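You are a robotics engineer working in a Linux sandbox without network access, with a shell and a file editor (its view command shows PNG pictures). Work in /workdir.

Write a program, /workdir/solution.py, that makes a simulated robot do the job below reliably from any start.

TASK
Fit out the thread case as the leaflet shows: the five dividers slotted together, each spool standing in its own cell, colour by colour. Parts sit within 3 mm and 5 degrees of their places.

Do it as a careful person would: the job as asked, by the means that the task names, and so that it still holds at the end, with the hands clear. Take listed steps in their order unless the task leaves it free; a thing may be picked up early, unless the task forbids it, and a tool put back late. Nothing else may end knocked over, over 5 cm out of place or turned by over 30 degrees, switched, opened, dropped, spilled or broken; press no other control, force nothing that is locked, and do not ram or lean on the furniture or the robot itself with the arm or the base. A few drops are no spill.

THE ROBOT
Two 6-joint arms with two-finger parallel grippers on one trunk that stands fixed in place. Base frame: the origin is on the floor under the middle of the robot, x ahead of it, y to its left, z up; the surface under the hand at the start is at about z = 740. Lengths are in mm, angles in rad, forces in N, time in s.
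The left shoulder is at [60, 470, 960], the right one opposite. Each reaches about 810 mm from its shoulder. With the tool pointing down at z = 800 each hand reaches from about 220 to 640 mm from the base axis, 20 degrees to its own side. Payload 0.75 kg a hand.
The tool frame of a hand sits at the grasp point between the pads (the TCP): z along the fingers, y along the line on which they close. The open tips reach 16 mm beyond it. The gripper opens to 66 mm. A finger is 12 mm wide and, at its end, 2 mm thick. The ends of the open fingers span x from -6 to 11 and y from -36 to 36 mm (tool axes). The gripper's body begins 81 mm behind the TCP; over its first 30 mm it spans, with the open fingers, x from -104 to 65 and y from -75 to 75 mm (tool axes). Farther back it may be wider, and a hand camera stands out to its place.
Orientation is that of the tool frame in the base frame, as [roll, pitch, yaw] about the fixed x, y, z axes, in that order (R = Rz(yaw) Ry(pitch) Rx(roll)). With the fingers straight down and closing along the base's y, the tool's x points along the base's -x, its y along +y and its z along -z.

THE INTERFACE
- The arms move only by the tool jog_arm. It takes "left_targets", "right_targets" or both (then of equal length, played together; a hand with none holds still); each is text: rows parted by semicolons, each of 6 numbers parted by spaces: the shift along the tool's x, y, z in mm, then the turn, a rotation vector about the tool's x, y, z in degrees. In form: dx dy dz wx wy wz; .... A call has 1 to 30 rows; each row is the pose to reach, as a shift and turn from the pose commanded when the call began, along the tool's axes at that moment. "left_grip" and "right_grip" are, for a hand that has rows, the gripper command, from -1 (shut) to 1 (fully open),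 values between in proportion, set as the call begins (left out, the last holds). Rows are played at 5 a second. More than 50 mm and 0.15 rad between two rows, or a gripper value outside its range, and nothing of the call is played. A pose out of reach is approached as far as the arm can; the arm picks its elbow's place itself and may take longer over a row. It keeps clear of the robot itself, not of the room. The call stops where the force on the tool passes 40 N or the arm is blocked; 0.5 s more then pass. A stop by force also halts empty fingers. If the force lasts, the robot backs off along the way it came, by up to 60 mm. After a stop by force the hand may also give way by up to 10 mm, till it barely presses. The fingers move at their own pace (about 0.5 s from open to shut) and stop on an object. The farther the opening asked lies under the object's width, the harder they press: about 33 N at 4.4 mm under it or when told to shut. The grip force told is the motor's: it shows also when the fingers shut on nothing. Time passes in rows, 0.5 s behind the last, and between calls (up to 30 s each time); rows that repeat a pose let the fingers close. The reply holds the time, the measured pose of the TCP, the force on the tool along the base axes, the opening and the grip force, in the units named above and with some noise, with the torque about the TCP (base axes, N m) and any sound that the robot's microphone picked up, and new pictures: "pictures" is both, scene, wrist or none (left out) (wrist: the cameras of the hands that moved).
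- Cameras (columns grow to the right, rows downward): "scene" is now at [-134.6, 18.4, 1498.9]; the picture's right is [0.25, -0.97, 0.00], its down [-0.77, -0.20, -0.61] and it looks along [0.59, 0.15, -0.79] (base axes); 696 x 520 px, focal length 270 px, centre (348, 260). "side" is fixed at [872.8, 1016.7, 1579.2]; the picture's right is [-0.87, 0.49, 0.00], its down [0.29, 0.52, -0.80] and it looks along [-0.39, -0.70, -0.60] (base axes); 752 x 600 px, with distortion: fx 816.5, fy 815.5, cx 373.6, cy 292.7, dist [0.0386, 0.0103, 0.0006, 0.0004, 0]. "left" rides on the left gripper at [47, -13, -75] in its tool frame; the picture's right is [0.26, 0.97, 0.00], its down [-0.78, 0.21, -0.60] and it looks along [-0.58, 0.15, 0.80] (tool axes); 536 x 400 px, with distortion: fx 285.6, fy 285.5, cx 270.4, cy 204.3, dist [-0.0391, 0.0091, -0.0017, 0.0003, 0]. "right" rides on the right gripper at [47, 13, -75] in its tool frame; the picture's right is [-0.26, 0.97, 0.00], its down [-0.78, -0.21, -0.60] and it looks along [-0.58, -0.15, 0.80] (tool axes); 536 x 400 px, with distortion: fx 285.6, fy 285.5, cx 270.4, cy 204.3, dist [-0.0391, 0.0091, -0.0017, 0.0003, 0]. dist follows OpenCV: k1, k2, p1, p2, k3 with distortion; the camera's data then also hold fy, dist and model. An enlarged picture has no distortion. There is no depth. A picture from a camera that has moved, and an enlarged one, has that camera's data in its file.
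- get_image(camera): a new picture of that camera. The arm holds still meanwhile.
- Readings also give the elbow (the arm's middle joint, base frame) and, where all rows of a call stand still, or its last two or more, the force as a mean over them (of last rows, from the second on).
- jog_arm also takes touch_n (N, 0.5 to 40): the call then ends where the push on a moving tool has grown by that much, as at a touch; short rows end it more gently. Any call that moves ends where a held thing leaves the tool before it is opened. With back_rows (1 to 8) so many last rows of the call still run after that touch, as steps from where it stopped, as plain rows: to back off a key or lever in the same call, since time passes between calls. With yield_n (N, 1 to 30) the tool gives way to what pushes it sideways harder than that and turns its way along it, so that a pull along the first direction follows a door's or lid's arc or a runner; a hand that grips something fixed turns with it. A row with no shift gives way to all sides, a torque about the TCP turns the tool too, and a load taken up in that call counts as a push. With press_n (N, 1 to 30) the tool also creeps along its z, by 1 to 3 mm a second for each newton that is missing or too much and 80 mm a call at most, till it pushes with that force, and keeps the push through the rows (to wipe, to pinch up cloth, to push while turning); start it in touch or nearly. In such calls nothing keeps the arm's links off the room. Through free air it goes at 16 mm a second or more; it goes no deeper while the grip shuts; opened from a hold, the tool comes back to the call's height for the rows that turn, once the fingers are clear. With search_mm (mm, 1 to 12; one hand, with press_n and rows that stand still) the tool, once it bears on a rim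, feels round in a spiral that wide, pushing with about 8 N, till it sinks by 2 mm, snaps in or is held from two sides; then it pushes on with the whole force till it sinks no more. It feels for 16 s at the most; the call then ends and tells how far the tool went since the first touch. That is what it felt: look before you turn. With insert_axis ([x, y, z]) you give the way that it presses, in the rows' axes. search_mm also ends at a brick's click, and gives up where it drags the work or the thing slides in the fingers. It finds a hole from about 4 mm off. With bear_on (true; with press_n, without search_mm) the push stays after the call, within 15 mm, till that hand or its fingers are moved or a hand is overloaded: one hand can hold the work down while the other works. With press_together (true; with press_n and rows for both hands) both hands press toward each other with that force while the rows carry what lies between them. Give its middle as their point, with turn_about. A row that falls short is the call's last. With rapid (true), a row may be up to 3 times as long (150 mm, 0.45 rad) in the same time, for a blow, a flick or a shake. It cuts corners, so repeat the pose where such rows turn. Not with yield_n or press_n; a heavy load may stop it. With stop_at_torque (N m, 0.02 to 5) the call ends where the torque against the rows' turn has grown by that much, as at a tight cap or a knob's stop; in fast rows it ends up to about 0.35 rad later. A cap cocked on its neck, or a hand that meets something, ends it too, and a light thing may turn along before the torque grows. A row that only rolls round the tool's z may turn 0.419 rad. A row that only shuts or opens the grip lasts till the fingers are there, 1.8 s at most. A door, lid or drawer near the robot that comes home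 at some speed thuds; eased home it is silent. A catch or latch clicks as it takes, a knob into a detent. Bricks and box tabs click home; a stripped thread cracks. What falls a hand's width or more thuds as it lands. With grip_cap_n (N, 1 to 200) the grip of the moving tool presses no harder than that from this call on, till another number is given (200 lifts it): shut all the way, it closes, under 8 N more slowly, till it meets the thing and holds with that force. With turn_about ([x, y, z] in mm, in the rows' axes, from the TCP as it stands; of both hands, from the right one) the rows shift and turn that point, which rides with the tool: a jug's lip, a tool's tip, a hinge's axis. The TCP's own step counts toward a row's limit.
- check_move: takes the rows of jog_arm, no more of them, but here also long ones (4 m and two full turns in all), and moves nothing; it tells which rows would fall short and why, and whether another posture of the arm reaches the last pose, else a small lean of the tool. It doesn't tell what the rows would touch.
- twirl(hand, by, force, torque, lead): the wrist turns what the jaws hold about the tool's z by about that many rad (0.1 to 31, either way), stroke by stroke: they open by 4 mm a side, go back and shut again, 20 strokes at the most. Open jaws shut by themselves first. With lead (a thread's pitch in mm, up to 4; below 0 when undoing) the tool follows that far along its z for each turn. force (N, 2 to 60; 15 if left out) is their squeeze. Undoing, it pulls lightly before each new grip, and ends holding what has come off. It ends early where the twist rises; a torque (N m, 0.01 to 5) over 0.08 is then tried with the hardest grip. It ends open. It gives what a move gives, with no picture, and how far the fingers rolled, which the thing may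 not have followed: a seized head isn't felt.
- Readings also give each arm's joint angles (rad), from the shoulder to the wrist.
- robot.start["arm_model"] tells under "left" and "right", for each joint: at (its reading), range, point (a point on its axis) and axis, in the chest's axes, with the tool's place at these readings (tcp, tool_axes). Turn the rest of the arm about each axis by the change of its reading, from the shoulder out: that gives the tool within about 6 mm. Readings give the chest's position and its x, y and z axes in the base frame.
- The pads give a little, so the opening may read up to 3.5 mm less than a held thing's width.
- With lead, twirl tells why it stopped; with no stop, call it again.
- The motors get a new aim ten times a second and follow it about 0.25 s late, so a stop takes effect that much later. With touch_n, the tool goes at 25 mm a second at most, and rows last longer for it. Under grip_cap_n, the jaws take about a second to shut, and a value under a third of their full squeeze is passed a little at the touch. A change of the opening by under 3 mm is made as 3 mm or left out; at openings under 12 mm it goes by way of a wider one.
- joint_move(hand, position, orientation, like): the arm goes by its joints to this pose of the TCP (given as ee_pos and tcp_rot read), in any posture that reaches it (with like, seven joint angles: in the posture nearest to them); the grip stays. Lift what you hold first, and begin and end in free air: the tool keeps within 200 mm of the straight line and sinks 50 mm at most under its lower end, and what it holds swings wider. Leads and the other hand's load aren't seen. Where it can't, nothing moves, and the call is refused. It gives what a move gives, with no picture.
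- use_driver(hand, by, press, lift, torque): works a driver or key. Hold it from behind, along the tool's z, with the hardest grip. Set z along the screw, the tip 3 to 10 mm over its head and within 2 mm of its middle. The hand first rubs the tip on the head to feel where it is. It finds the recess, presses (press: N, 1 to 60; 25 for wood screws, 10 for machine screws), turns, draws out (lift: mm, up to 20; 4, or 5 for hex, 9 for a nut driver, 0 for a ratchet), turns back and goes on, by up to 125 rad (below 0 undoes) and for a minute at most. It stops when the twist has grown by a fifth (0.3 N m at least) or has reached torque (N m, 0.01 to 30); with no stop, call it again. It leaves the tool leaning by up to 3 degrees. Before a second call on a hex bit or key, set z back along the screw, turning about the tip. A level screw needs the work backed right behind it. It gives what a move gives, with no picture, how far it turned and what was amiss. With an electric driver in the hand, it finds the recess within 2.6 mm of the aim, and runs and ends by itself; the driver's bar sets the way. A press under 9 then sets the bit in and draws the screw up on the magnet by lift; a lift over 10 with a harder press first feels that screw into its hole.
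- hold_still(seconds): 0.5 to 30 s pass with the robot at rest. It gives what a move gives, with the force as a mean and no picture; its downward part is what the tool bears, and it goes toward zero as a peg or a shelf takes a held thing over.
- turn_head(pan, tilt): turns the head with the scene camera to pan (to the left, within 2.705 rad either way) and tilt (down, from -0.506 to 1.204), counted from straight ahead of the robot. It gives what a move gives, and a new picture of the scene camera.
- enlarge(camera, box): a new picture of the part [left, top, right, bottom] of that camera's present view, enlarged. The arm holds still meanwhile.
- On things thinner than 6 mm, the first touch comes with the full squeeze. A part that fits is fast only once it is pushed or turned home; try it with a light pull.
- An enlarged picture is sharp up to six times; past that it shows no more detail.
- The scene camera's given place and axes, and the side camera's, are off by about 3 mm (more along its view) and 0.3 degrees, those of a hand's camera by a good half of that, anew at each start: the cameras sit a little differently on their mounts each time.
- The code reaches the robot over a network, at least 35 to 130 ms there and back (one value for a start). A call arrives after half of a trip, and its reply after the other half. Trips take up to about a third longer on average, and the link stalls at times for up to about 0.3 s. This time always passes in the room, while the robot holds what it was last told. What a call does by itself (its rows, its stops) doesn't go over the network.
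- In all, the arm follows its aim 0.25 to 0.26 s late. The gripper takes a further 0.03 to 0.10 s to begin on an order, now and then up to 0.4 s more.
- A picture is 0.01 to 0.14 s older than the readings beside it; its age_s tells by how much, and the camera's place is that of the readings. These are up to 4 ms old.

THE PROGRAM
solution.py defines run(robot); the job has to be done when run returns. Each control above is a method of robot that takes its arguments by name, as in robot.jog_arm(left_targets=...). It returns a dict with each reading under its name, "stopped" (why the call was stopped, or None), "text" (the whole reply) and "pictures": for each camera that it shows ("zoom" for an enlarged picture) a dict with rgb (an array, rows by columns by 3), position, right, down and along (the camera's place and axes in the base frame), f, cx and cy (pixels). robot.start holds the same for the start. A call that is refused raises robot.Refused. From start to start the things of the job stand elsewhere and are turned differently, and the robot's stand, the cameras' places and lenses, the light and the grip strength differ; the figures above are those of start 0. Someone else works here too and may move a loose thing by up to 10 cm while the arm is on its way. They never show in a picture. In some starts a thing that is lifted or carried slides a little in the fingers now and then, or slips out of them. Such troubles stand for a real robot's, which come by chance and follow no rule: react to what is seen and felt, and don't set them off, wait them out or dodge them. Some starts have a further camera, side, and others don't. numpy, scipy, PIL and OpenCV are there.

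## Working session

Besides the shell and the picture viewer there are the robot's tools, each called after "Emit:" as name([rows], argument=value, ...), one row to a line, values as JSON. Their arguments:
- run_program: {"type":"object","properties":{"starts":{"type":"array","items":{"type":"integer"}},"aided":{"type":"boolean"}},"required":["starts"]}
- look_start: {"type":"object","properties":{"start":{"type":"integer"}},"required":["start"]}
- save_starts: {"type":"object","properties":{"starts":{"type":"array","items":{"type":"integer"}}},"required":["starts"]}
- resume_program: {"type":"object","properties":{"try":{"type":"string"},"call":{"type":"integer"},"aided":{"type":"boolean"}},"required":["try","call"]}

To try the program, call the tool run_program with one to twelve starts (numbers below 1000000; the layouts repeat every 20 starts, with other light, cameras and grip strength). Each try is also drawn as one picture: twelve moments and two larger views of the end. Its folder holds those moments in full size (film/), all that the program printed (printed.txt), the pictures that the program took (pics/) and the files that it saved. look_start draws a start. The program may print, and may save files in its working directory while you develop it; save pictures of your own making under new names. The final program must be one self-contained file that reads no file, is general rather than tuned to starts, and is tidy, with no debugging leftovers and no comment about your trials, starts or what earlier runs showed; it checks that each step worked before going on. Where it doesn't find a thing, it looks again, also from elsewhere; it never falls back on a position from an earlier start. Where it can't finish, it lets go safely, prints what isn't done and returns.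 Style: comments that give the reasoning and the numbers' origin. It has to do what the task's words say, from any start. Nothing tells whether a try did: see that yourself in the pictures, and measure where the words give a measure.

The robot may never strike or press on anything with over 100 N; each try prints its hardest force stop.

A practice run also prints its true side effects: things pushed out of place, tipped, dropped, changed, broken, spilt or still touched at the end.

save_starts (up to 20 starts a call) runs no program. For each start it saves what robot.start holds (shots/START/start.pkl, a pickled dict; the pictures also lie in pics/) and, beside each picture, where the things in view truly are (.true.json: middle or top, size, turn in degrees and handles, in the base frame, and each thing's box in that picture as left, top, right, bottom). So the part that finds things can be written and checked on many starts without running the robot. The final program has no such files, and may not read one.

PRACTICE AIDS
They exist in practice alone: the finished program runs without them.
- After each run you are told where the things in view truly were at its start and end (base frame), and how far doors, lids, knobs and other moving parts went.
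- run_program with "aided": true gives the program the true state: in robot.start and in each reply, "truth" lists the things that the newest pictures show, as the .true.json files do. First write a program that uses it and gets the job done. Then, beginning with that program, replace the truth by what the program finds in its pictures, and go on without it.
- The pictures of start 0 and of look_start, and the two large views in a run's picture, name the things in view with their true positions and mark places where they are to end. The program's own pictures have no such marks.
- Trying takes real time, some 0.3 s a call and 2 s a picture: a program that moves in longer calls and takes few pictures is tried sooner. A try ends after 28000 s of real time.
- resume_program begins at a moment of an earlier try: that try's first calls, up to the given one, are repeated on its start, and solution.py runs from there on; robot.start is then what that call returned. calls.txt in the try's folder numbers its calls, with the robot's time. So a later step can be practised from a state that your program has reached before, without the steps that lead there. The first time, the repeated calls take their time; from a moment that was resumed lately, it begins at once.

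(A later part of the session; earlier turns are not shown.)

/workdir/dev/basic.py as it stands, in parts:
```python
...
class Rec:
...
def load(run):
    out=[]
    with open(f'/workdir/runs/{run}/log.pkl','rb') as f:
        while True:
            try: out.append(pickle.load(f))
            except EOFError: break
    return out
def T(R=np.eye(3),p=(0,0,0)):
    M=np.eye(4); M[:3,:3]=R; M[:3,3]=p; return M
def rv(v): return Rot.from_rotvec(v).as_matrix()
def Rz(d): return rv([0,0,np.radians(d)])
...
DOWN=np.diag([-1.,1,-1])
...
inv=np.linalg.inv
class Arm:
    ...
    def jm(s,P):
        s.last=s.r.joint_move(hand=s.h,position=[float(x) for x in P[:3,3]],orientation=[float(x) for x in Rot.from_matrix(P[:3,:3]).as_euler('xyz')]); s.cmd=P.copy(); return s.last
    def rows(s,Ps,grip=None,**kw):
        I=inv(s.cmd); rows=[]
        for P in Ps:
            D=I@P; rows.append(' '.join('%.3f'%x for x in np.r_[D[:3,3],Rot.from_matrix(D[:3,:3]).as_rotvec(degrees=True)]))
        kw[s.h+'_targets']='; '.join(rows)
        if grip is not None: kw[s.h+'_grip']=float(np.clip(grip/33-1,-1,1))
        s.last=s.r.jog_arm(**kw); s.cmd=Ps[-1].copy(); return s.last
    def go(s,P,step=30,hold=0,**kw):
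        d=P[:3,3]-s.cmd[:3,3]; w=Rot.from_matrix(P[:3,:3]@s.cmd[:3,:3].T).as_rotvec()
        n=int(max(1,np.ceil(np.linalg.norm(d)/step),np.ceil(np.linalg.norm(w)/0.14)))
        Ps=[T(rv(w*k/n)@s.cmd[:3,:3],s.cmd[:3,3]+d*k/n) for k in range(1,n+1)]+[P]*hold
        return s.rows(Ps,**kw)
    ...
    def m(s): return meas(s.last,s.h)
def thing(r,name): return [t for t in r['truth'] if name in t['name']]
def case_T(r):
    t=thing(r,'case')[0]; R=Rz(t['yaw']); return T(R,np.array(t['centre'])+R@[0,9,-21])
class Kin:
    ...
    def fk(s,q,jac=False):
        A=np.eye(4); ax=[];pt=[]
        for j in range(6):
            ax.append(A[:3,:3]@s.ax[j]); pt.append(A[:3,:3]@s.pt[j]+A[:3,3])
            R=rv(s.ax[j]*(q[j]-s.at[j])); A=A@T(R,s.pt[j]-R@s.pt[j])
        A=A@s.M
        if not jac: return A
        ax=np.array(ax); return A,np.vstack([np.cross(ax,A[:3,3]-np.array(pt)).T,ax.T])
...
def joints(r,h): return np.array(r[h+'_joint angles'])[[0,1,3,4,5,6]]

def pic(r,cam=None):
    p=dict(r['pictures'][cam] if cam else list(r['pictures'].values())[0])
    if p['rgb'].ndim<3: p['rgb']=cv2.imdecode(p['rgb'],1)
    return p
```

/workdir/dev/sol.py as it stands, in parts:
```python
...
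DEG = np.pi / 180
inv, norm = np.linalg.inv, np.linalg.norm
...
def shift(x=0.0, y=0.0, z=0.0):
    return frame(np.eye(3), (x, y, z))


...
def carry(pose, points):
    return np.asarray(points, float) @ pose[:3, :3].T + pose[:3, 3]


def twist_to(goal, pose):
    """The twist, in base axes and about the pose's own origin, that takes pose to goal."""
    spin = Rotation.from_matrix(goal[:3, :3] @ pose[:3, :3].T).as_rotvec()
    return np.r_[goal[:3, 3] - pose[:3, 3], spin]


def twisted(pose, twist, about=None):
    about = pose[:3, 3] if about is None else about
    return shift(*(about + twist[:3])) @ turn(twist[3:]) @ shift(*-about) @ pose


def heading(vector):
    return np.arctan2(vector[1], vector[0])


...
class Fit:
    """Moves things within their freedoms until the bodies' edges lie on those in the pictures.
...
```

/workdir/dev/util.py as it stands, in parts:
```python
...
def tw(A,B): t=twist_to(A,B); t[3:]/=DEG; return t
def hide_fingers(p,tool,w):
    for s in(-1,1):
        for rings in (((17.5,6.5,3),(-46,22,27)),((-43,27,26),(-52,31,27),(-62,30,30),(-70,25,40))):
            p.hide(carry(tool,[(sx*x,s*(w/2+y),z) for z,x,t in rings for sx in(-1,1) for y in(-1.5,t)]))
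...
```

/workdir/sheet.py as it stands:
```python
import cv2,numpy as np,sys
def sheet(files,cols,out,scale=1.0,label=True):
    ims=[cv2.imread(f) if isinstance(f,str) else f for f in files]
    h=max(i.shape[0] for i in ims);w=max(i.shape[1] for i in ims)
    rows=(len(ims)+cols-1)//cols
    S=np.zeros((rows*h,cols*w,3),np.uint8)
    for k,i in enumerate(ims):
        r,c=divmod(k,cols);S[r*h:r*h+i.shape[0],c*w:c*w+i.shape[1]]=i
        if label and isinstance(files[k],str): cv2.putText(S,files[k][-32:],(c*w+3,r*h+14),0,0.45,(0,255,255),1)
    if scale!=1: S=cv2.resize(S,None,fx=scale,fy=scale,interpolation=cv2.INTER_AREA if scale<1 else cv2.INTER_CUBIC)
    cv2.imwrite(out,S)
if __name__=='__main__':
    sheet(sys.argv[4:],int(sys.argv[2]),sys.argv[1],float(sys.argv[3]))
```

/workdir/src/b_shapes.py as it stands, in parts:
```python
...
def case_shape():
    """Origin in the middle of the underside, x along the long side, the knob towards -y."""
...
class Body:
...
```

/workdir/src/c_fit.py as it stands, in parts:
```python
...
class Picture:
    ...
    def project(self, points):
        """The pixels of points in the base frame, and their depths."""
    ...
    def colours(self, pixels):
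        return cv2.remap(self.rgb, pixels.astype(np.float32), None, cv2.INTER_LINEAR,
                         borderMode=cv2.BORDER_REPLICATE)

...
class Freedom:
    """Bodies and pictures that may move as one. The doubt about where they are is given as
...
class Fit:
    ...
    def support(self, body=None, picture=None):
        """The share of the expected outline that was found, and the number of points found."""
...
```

View /workdir/v/a.png

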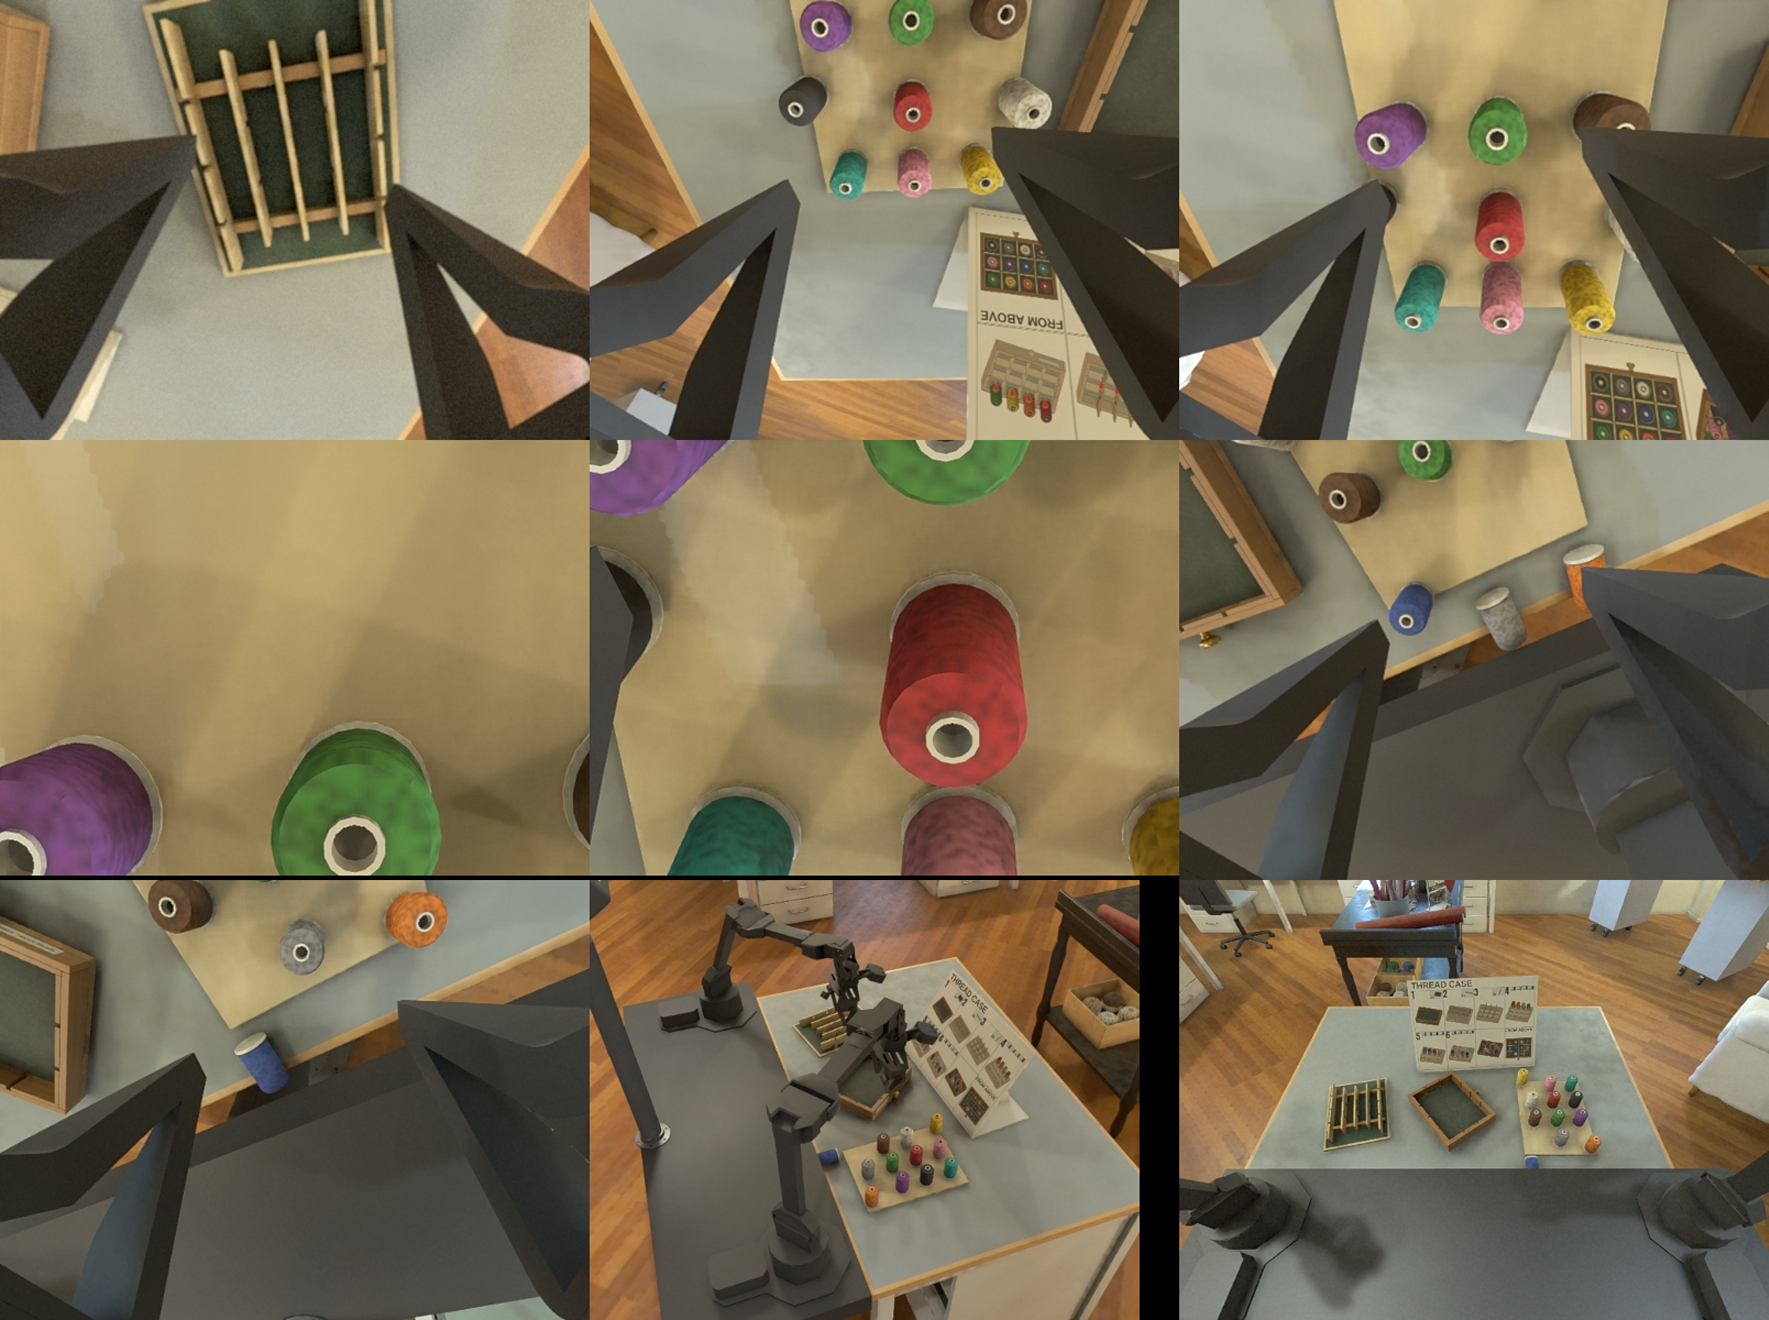

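```bash
cd /workdir && cat dev/t_arm.py && cat > solution.py <<'E'
import sys; sys.path.insert(0,'/workdir/dev')
from util import *
from basic import Rec,Arm as DArm,T,Rz,Ry,DOWN
def run(robot):
    r=Rec(robot); A={h:DArm(r,h) for h in ('left','right')}
    C=case_T(r.start); c=C[:3,3]
    A['right'].jm(T(DOWN,[150,-700,1050])); a=A['left']
    r.turn_head(pan=0,tilt=0.9)
    case=Body('case',case_shape(),C)
    az=np.degrees(heading(c-[60,470,0])); R=Rz(az)@DOWN; u=Rz(az)@X
    def look(E):
        p=Picture(a.rows([a.cmd]*2,pictures='wrist')['pictures']['left']); hide_fingers(p,a.m,66); rep=p.pose.copy(); p.pose=E@p.pose
        f=Fit([(p,[case])],[case],[Freedom([p],p.pose,20,4)],40,12); print(f.support(),tw(p.pose,rep)); return p.pose@inv(rep)
    a.jm(T(R,c-u*70+Z*230)); E=look(np.eye(4))
    G=T(R,c-u*30+Z*(12+16+10))
    a.go(inv(E)@shift(z=70)@G,grip=0,hold=2)
    for k in range(2):
        a.go(twisted(a.cmd,twist_to(inv(E)@G,a.m)),hold=2); print(tw(E@a.m,G))
    for k in range(12):
        q=a.go(shift(*(-u*15))@a.cmd,step=4,hold=2,pictures='scene'); t=thing(q,'case')
        print(k,(a.cmd[:3,3]-a.m[:3,3])@Rz(az),q['left_wrist_force'],(E@a.m)[:3,3],t and (t[0]['centre'],t[0]['yaw']))
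    a.go(shift(*(u*15))@a.cmd); a.go(shift(z=150)@a.cmd)
E
```

```text
from util import *
import sys
def feats(K,q,dq):
    A,J=K.fk(q,True)
    # gravity torque: point masses at elbow, wrist centre, gripper
    ax=J[3:].T; tau=np.zeros(6); B=np.eye(4); pts=[]
    for j in range(6):
        pts.append(B[:3,:3]@K.pt[j]+B[:3,3]); R=basic.rv(K.ax[j]*(q[j]-K.at[j])); B=B@basic.T(R,K.pt[j]-R@K.pt[j])
    for m,P,last in ((1.3,pts[2],2),(1.0,pts[4],3),(.9,A[:3,3]-110*A[:3,2],5)):
        for j in range(last): tau[j]+=np.cross(P-pts[j],[0,0,-9.81*m/1000])@ax[j]
    return A,J,tau
for run in sys.argv[1:]:
    h='left'
    start,C,out=pickle.load(open(f'cal_{run}.pkl','rb')); K=Kin(start,h)
    Ms=[inv(meas(r,h))@Picture(pic(r)).pose for r,*_ in out]; Rs=[meas(r,h)[:3,:3] for r,*_ in out]
    A=np.vstack([np.c_[np.eye(3),R.T] for R in Rs]); b=np.concatenate([M[:3,3] for M in Ms]); x,res=np.linalg.lstsq(A,b,rcond=None)[:2]; print('mount+world',x,np.sqrt(res/len(b)), np.std([tw(M,Ms[0]) for M in Ms],0))
    mount=Ms[0].copy(); mount[:3,3]=x[:3]
    for use in ('off base mount','off base mount sag','off base mount sag sign','off base mount sag dir','off base mount sag gain','off base mount sag sign gain dir'):
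        rows=[];y=[];qp=None;W=[]
        for r,cam,S,sup in out:
            M=meas(r,h); q=K.ik(M,joints(r,h)); dq=q-qp if qp is not None else 0*q; qp=q
            _,J,tau=feats(K,q,dq); F=[]
            if 'off' in use: F.append(J*.02)
            if 'sag' in use: F.append(J*tau*[0,.003,.003,.02,.02,0])
            if 'sign' in use: F.append(J*np.tanh(tau/.1)*[0,0,0,.01,.01,0])
            if 'dir' in use: F.append(J*np.sign(dq)*.01)
            if 'gain' in use: F.append(J*(q-[.9,.5,1.3,0,1.4,0])*.01)
            if 'base' in use: F.append(np.eye(6)*[3,3,3,.005,.005,.005])
            if 'mount' in use: F.append(np.kron(np.eye(2),M[:3,:3])*[1,1,1,.003,.003,.003])
            rows.append(np.hstack(F)); y.append(twist_to(cam@inv(mount),M)); W.append(np.linalg.cholesky(inv(S*.1+np.diag([.1,.1,.1,.0005,.0005,.0005])**2)).T)
        A=np.vstack([w@r for w,r in zip(W,rows)]); b=np.concatenate([w@v for w,v in zip(W,y)]); x=np.linalg.solve(A.T@A+np.eye(A.shape[1]),A.T@b)
        res=np.array([v-r@x for r,v in zip(rows,y)]); res[:,3:]/=DEG
        print(use,'rms',res.std(0),'chi',((A@x-b)**2).mean().round(2))
    print(x.reshape(-1,6)); print('meas sd',np.mean([np.sqrt(np.diag(o[2])) for o in out],0)/[1,1,1,DEG,DEG,DEG])
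```

Emit:
run_program(starts=[2], aided=true)

```text
start 2: the program ran to its end; ended at 37 s after 21 calls; force stops 0; side effects: none; picture: runs/008_start2/film.png
truly, at the start (base frame, mm): thread case middle [427.0, 96.0, 761.0], turned 177.0 degrees; long divider middle [430.0, 446.0, 763.0], turned 32.0 degrees; long divider middle [506.0, 324.0, 763.0], turned 32.0 degrees; short divider middle [449.0, 416.0, 763.0], turned 32.0 degrees; short divider middle [468.0, 385.0, 763.0], turned 32.0 degrees; short divider middle [487.0, 354.0, 763.0], turned 32.0 degrees; cotton spool middle [481.0, -201.0, 778.0], turned -87.0 degrees; cotton spool middle [349.0, -277.0, 778.0], turned -87.0 degrees; cotton spool middle [575.0, -97.0, 778.0], turned 140.0 degrees; cotton spool middle [413.0, -205.0, 778.0], turned -87.0 degrees; cotton spool middle [553.0, -266.0, 778.0], turned -87.0 degrees; cotton spool middle [347.0, -113.0, 778.0], turned 39.0 degrees; cotton spool middle [417.0, -273.0, 778.0], turned -87.0 degrees; cotton spool middle [549.0, -198.0, 778.0], turned -87.0 degrees; cotton spool middle [410.0, -137.0, 778.0], turned -87.0 degrees; cotton spool middle [478.0, -134.0, 778.0], turned -87.0 degrees
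truly, at the end (base frame, mm): thread case middle [378.0, 158.0, 761.0], turned 170.0 degrees; long divider middle [430.0, 446.0, 763.0], turned 32.0 degrees; long divider middle [506.0, 324.0, 763.0], turned 32.0 degrees; short divider middle [449.0, 416.0, 763.0], turned 32.0 degrees; short divider middle [468.0, 385.0, 763.0], turned 32.0 degrees; short divider middle [487.0, 354.0, 763.0], turned 32.0 degrees; cotton spool middle [481.0, -201.0, 778.0], turned -87.0 degrees; cotton spool middle [349.0, -277.0, 778.0], turned -87.0 degrees; cotton spool middle [575.0, -97.0, 778.0], turned 140.0 degrees; cotton spool middle [413.0, -205.0, 778.0], turned -87.0 degrees; cotton spool middle [553.0, -266.0, 778.0], turned -87.0 degrees; cotton spool middle [347.0, -113.0, 778.0], turned 39.0 degrees; cotton spool middle [417.0, -273.0, 778.0], turned -87.0 degrees; cotton spool middle [549.0, -198.0, 778.0], turned -87.0 degrees; cotton spool middle [410.0, -137.0, 778.0], turned -87.0 degrees; cotton spool middle [478.0, -134.0, 778.0], turned -87.0 degrees
(np.float64(0.7727272727272727), 238) [-0.26  4.37  3.76 -0.57  2.26  0.68]
[ 1.23 -2.28  5.69 -0.59 -0.64 -0.14]
[-1.05 -0.57 -0.85 -0.15 -0.08  0.18]
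0 [ 4.8   0.57 14.92] [2.3, -1.7, -0.1] [393.44 118.79 768.08] ([427.0, 96.0, 761.0], 177.0)
1 [ 5.51  0.35 14.92] [1.7, -2.6, -0.5] [382.61 130.16 768.39] ([427.0, 96.0, 761.0], 177.0)
2 [ 4.86  0.73 14.72] [2.1, -2.5, -0.9] [372.31 140.15 768.9 ] ([427.0, 96.0, 761.0], 177.0)
3 [ 1.46  0.7  12.72] [4.7, -4.9, -1.6] [364.29 148.47 771.13] ([425.0, 98.0, 761.0], 177.0)
4 [-0.85  2.26  8.12] [4.5, -5.1, 0.4] [354.49 156.5  776.04] ([422.0, 104.0, 761.0], 177.0)
5 [-2.71  2.97  5.02] [4.2, -6.1, 2.2] [344.91 165.42 779.43] ([419.0, 110.0, 761.0], 175.0)
6 [-5.34  3.31  3.52] [4.5, -6.5, 2.8] [336.07 174.03 781.2 ] ([415.0, 116.0, 761.0], 174.0)
7 [-5.56  3.42  2.12] [3.7, -6.1, 4.6] [325.71 184.53 782.9 ] ([410.0, 123.0, 761.0], 173.0)
8 [-5.64  3.68  0.92] [5.3, -7.4, 3.5] [315.14 195.01 784.41] ([406.0, 130.0, 761.0], 171.0)
9 [-8.67  3.02 -0.28] [5.4, -6.1, 6.6] [307.28 204.03 785.83] ([398.0, 138.0, 761.0], 171.0)
10 [-9.3   2.28 -1.68] [5.7, -7.0, 4.9] [297.81 214.84 787.5 ] ([388.0, 148.0, 761.0], 171.0)
11 [-10.29   2.16  -2.68] [6.3, -7.1, 6.3] [288.14 224.93 788.78] ([379.0, 157.0, 761.0], 170.0)
```

```bash
cd /workdir && rm -f v/*.png && ls runs/008_start2/film && cat > dev/s1.py <<'E'
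from util import *
L=load('008_start2'); K=Kin(L[0][3],'left')
ims=[]
for n,name,kw,r,dt in L[6:]:
    print(n,r['left_tcp_rot'],joints(r,'left'),r['left_torque'],r['text'][-60:].replace('\n',' '))
    if 'scene' in r['pictures']: ims.append(cv2.resize(pic(r)['rgb'][170:340,170:380,::-1],None,fx=2,fy=2))
sheet(ims[1::2],3,'/workdir/v/a.png',1.1)
E
cd dev && python s1.py
```

```text
00_0s.png
01_5s.png
02_14s.png
03_16s.png
04_18s.png
05_22s.png
06_23s.png
07_27s.png
08_29s.png
09_31s.png
10_35s.png
11_37s.png
6 [3.105, 0.035, 2.319] [ 0.81  0.75  1.37 -0.04  0.99  0.01] [0.01, 0.04, -0.05]  1.0, 0.0], [0.0, 0.0, 1.0]] head pan, tilt: [-0.002, 0.901]
7 [3.107, 0.023, 2.325] [ 0.81  0.76  1.37 -0.04  0.99  0.02] [0.0, -0.02, -0.04]  1.0, 0.0], [0.0, 0.0, 1.0]] head pan, tilt: [-0.002, 0.901]
8 [3.107, 0.005, 2.323] [ 0.81  0.75  1.44 -0.04  0.95  0.02] [0.03, -0.01, 0.01]  1.0, 0.0], [0.0, 0.0, 1.0]] head pan, tilt: [-0.002, 0.901]
9 [3.107, 0.003, 2.323] [ 0.81  0.7   1.52 -0.04  0.91  0.02] [0.01, 0.02, 0.0]  1.0, 0.0], [0.0, 0.0, 1.0]] head pan, tilt: [-0.002, 0.901]
10 [3.107, 0.006, 2.325] [ 0.81  0.67  1.6  -0.04  0.87  0.02] [0.01, 0.01, -0.04]  1.0, 0.0], [0.0, 0.0, 1.0]] head pan, tilt: [-0.002, 0.901]
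11 [3.107, 0.014, 2.323] [ 0.81  0.63  1.67 -0.05  0.83  0.03] [0.04, 0.08, -0.05] 01], [0.0001, -0.0001, 1.0]] head pan, tilt: [-0.002, 0.901]
12 [3.109, 0.023, 2.321] [ 0.82  0.58  1.74 -0.05  0.8   0.03] [0.06, 0.07, 0.01] .0001], [0.0, -0.0001, 1.0]] head pan, tilt: [-0.002, 0.901]
13 [3.109, 0.035, 2.32] [ 0.82  0.54  1.81 -0.05  0.76  0.03] [0.08, 0.05, -0.03] .0001], [0.0, -0.0001, 1.0]] head pan, tilt: [-0.002, 0.901]
14 [3.108, 0.043, 2.317] [ 0.82  0.5   1.87 -0.05  0.72  0.04] [0.12, 0.06, -0.08] .0001], [0.0, -0.0001, 1.0]] head pan, tilt: [-0.002, 0.901]
15 [3.108, 0.046, 2.318] [ 0.82  0.47  1.94 -0.05  0.69  0.04] [0.09, 0.02, -0.06] .0001], [0.0, -0.0001, 1.0]] head pan, tilt: [-0.002, 0.901]
16 [3.11, 0.046, 2.319] [ 0.82  0.43  2.   -0.05  0.67  0.04] [0.11, 0.11, 0.01] .0002], [0.0, -0.0002, 1.0]] head pan, tilt: [-0.002, 0.901]
17 [3.11, 0.052, 2.321] [ 0.82  0.4   2.06 -0.05  0.64  0.04] [0.12, 0.1, 0.02] .0002], [0.0, -0.0002, 1.0]] head pan, tilt: [-0.002, 0.901]
18 [3.11, 0.056, 2.323] [ 0.82  0.36  2.12 -0.06  0.61  0.04] [0.1, 0.14, 0.07] 02], [0.0001, -0.0002, 1.0]] head pan, tilt: [-0.002, 0.901]
19 [3.11, 0.063, 2.323] [ 0.82  0.33  2.18 -0.06  0.57  0.05] [0.04, 0.06, 0.02] .0002], [0.0, -0.0002, 1.0]] head pan, tilt: [-0.002, 0.901]
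20 [3.11, 0.031, 2.326] [ 0.82  0.35  2.15 -0.06  0.61  0.05] [0.05, 0.01, 0.07] 1], [-0.0001, -0.0001, 1.0]] head pan, tilt: [-0.002, 0.901]
21 [3.105, -0.004, 2.326] [ 0.82  0.06  1.99 -0.04  1.1   0.02] [0.02, -0.04, 0.04]  1.0, 0.0], [0.0, 0.0, 1.0]] head pan, tilt: [-0.002, 0.901]
```

View /workdir/v/a.png

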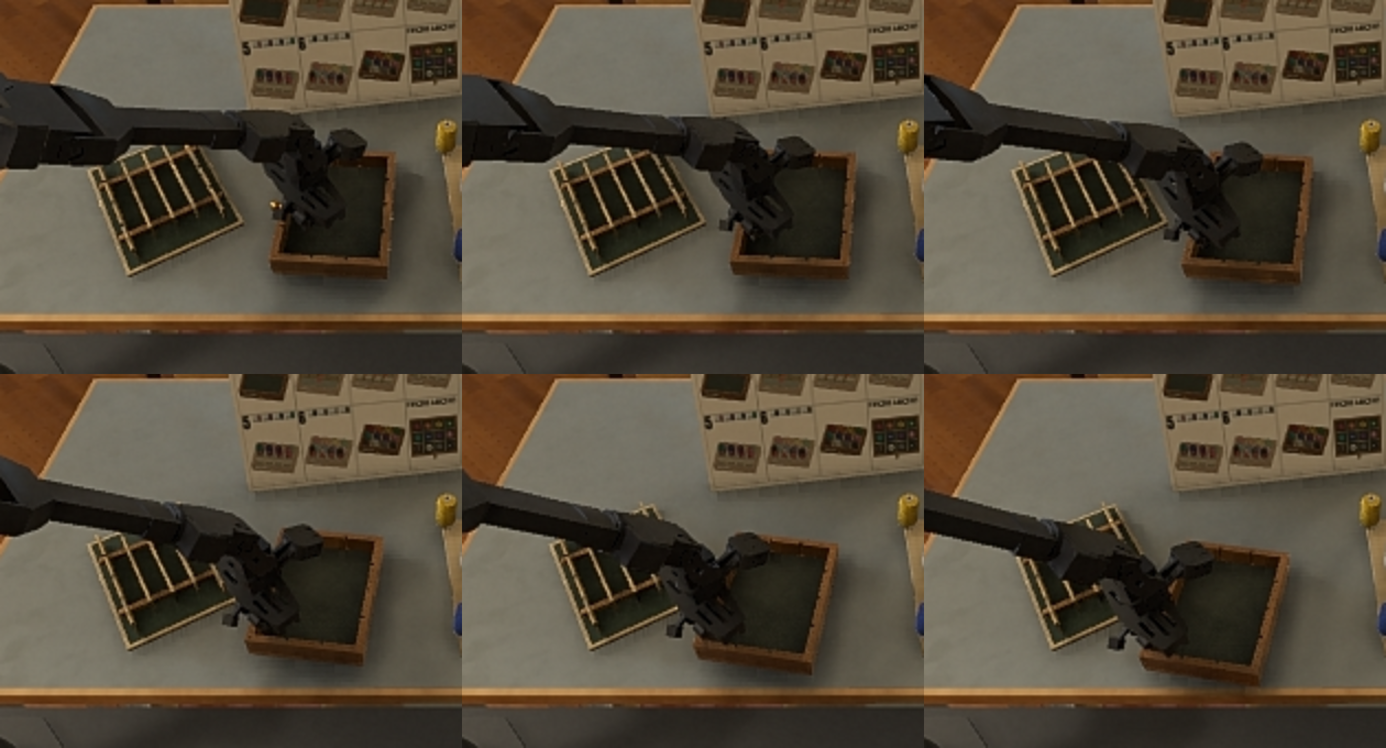

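```bash
cd /workdir && rm -f v/*.png && cat >> dev/util.py <<'E'
SURVEY=[f'006_start{k}' for k in range(20,30)]+[f'007_start{k}' for k in range(30,40)]
def gam(im): return (255*(np.clip(im[...,::-1],0,255)/255)**.75).astype(np.uint8)
E
cat > dev/s1.py <<'E'
from util import *
ims=[]
for k,run in enumerate(SURVEY):
    L=load(run); r=L[0][3]; C=case_T(r); c=C[:3,3]
    cells=carry(C,[(x,y,0) for x in (-78,-26,26,78) for y in (-52,0,52)])[:,:2]
    dl=norm(cells-[60,470],axis=1); dr=norm(cells-[60,-470],axis=1)
    D=np.array([t['centre'][:2] for t in thing(r,'divider')]); S=np.array([t['centre'][:2] for t in thing(r,'spool')])
    print(k,'case',c[:2].round(),'rel yaw %4.0f'%((heading(C[:,0])-heading(c-[60,470,0]))/DEG%180),'L %.0f R %.0f'%(norm(c[:2]-[60,470]),norm(c[:2]-[60,-470])),'cells R max %.0f best max %.0f'%(dr.max(),np.minimum(dl,dr).max()),'div',norm(D-[60,470],axis=1)[:2].round(),'spools',np.sort(norm(S-[60,-470],axis=1))[[0,-1]].round())
    p=Picture(pic(L[3][3])); xs,ys=np.meshgrid(np.arange(860,140,-2.5),np.arange(620,-580,-2.5),indexing='ij')
    px=p.project(np.c_[xs.ravel(),ys.ravel(),0*xs.ravel()+745])[0].reshape(*xs.shape,2); im=gam(p.colours(px)).copy()
    for s in (1,-1):
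        for R in (530,680): cv2.circle(im,(int((620-470*s)/2.5),int(800/2.5)),int(R/2.5),(0,255,0) if s>0 else (255,0,0),1)
    cv2.putText(im,str(k),(5,20),0,.7,(255,255,255),2); ims.append(im)
sheet(ims,4,'/workdir/v/a.png',1)
E
cd dev && python s1.py
```

```text
0 case [415.  71.] rel yaw   85 L 534 R 647 cells R max 738 best max 596 div [342. 410.] spools [257. 563.]
1 case [376.  67.] rel yaw   34 L 512 R 623 cells R max 693 best max 595 div [406. 373.] spools [312. 581.]
2 case [427.  87.] rel yaw   43 L 530 R 667 cells R max 752 best max 623 div [371. 469.] spools [348. 636.]
3 case [484.  60.] rel yaw  103 L 590 R 679 cells R max 764 best max 647 div [332. 391.] spools [315. 592.]
4 case [563. -26.] rel yaw  125 L 706 R 671 cells R max 765 best max 724 div [466. 489.] spools [342. 583.]
5 case [405.  59.] rel yaw  153 L 537 R 632 cells R max 723 best max 622 div [381. 371.] spools [254. 655.]
6 case [360.  56.] rel yaw   85 L 512 R 605 cells R max 699 best max 575 div [328. 398.] spools [239. 517.]
7 case [ 424. -129.] rel yaw  140 L 701 R 498 cells R max 592 best max 592 div [363. 491.] spools [148. 459.]
8 case [479. -42.] rel yaw  111 L 662 R 599 cells R max 688 best max 688 div [401. 487.] spools [275. 633.]
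9 case [443. -19.] rel yaw   37 L 622 R 592 cells R max 674 best max 659 div [427. 457.] spools [232. 558.]
10 case [378. -15.] rel yaw   63 L 580 R 555 cells R max 646 best max 609 div [260. 333.] spools [237. 507.]
11 case [395.  25.] rel yaw   66 L 557 R 598 cells R max 691 best max 626 div [393. 387.] spools [280. 652.]
12 case [423.  99.] rel yaw  126 L 519 R 675 cells R max 767 best max 608 div [357. 398.] spools [345. 648.]
13 case [344. -78.] rel yaw   55 L 617 R 484 cells R max 568 best max 568 div [399. 395.] spools [164. 505.]
14 case [513. -55.] rel yaw   50 L 694 R 614 cells R max 707 best max 707 div [475. 497.] spools [268. 700.]
15 case [393. -54.] rel yaw   64 L 621 R 533 cells R max 625 best max 616 div [383. 458.] spools [184. 539.]
16 case [365.  -9.] rel yaw   88 L 568 R 553 cells R max 646 best max 606 div [324. 366.] spools [209. 558.]
17 case [368.  15.] rel yaw   79 L 549 R 575 cells R max 669 best max 616 div [352. 397.] spools [188. 487.]
18 case [454.  21.] rel yaw  136 L 598 R 629 cells R max 723 best max 641 div [417. 448.] spools [282. 677.]
19 case [357.  34.] rel yaw   14 L 527 R 585 cells R max 655 best max 595 div [350. 376.] spools [242. 534.]
```

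View /workdir/v/a.png

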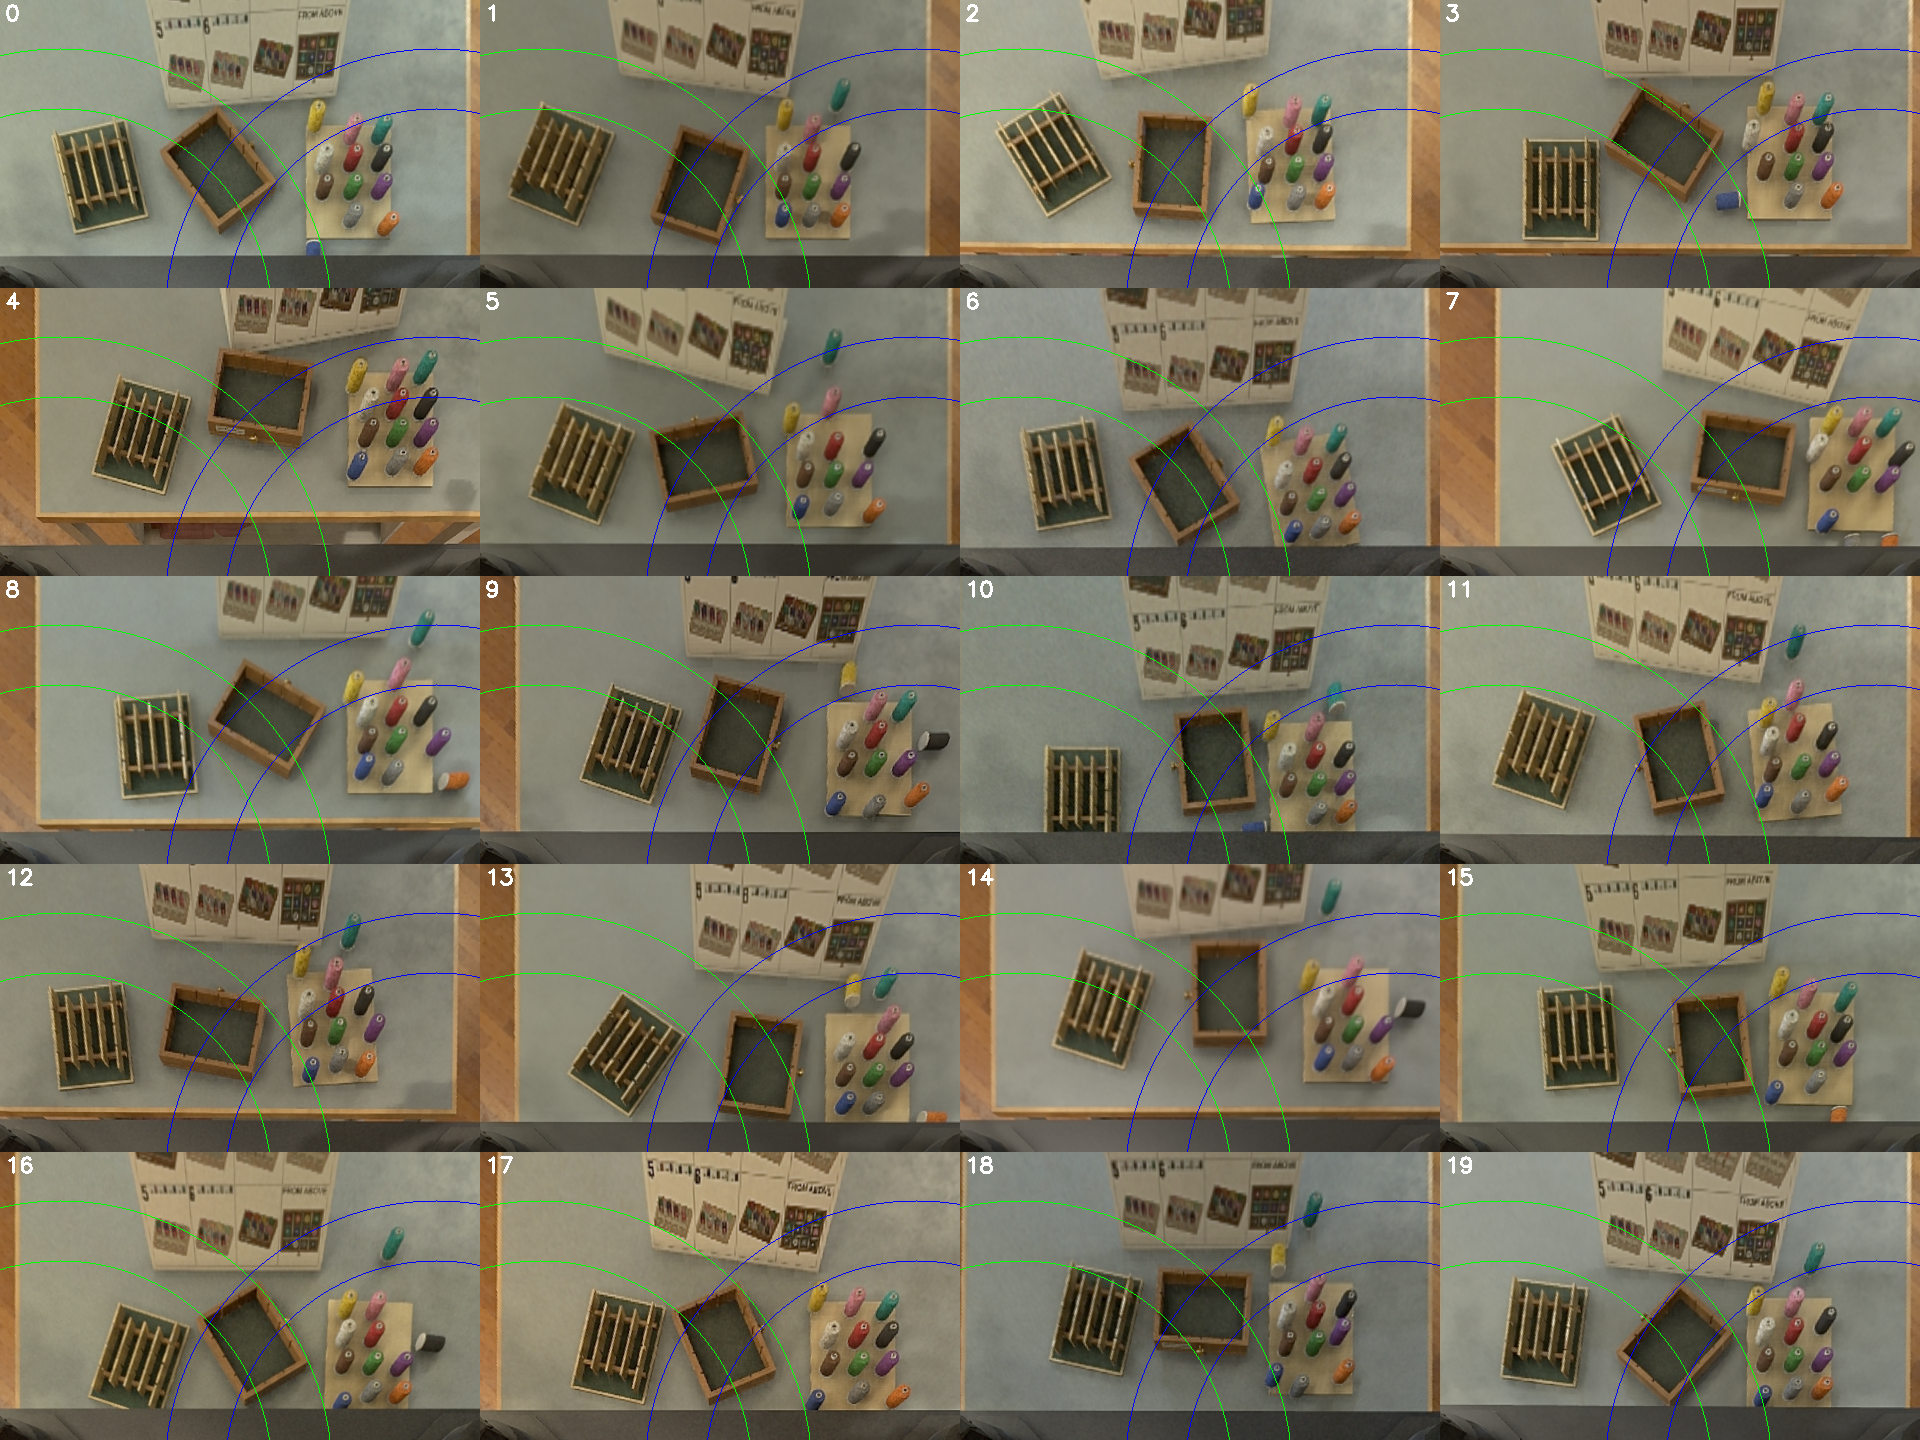

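```bash
cd /workdir && rm -f v/*.png
cat > dev/s1.py <<'E'
from util import *
ims=[]
for k,n in ((2,5),(13,5),(1,11),(13,11)):
    L=load(SURVEY[k]); ims.append(cv2.resize(gam(pic(L[n][3])['rgb']),(900,672),interpolation=cv2.INTER_CUBIC))
sheet(ims,2,'/workdir/v/a.png',1)
for k in (0,1):
  L=load(SURVEY[k])
  for h in ('left','right'):
    K=Kin(L[0][3],h); B=np.eye(4)
    for j in range(6):
        if k==0: print(B[:3,:3]@K.pt[j]+B[:3,3],(B[:3,:3]@K.ax[j]).round(4))
        R=basic.rv(K.ax[j]*(-K.at[j])); B=B@basic.T(R,K.pt[j]-R@K.pt[j])
    print(K.fk(np.zeros(6))[:3].ravel())
print(L[0][3]['arm_model']['left'], L[9][3]['left_joint angles'], L[9][3]['chest position'], L[9][3]['chest axes'])
E
cd dev && python s1.py
```

```text
[ 60.  470.  911.9] [ 0.  0. -1.]
[ 60. 470. 960.] [0. 1. 0.]
[ 119.56  470.05 1260.04] [0. 1. 0.]
[ 119.58  470.   1459.97] [-0. -0. -1.]
[ 119.59  469.99 1560.  ] [ 0.  1. -0.]
[ 119.55  470.03 1664.72] [-0. -0. -1.]
[   1.      0.     -0.    119.53   -0.      1.      0.    470.09    0.     -0.      1.   1759.75]
[  60. -470.  912.] [0. 0. 1.]
[  60. -470.  960.] [-0.  1.  0.]
[ 119.56 -469.99 1260.03] [-0.  1. -0.]
[ 119.64 -469.99 1460.  ] [-0. -0.  1.]
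[ 119.63 -470.02 1560.02] [-0.  1.  0.]
[ 119.69 -470.02 1664.74] [ 0. -0.  1.]
[   1.     -0.     -0.    119.59    0.      1.     -0.   -469.99    0.      0.      1.   1759.76]
[   1.      0.     -0.    119.55   -0.      1.      0.    469.96    0.     -0.      1.   1759.71]
[   1.     -0.     -0.    119.44    0.      1.     -0.   -470.02    0.      0.      1.   1759.77]
{'at': [0.89151, 0.22462, 0.0, 1.45334, 0.00087, 1.4844, 0.88541], 'range': [[-3.05433, 3.05433], [-1.81514, 1.22173], [0.0, 0.0], [0.03491, 3.10669], [-3.05433, 3.05433], [-1.8326, 2.19911], [-3.05433, 3.05433]], 'point': [[60.0, 470.0, -48.0], [60.0, 470.0, 0.0], [60.0, 470.0, 0.0], [138.5, 372.8, 279.2], [263.4, 218.1, 257.8], [325.9, 140.8, 247.1], [324.4, 142.4, 142.4]], 'axis': [[0.0, 0.0, -1.0], [0.778, 0.6283, 0.0], [0.0, 0.0, 0.0], [0.778, 0.6283, 0.0], [-0.6247, 0.7735, 0.107], [0.7779, 0.6283, -0.0008], [0.0137, -0.0158, 0.9998]], 'slides': [False, False, False, False, False, False, False], 'tcp': [323.2, 143.9, 47.4], 'tool_axes': [[-0.9999, 0.0052, 0.013], [0.0054, 0.9999, 0.0157], [-0.0129, 0.0158, -0.9998]]} [0.965, 0.197, 0.0, 1.775, -0.052, 1.026, 0.291] [0.1, 0.1, 959.9] [[1.0, 0.0, 0.0], [0.0, 1.0, 0.0], [0.0, 0.0, 1.0]]
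```

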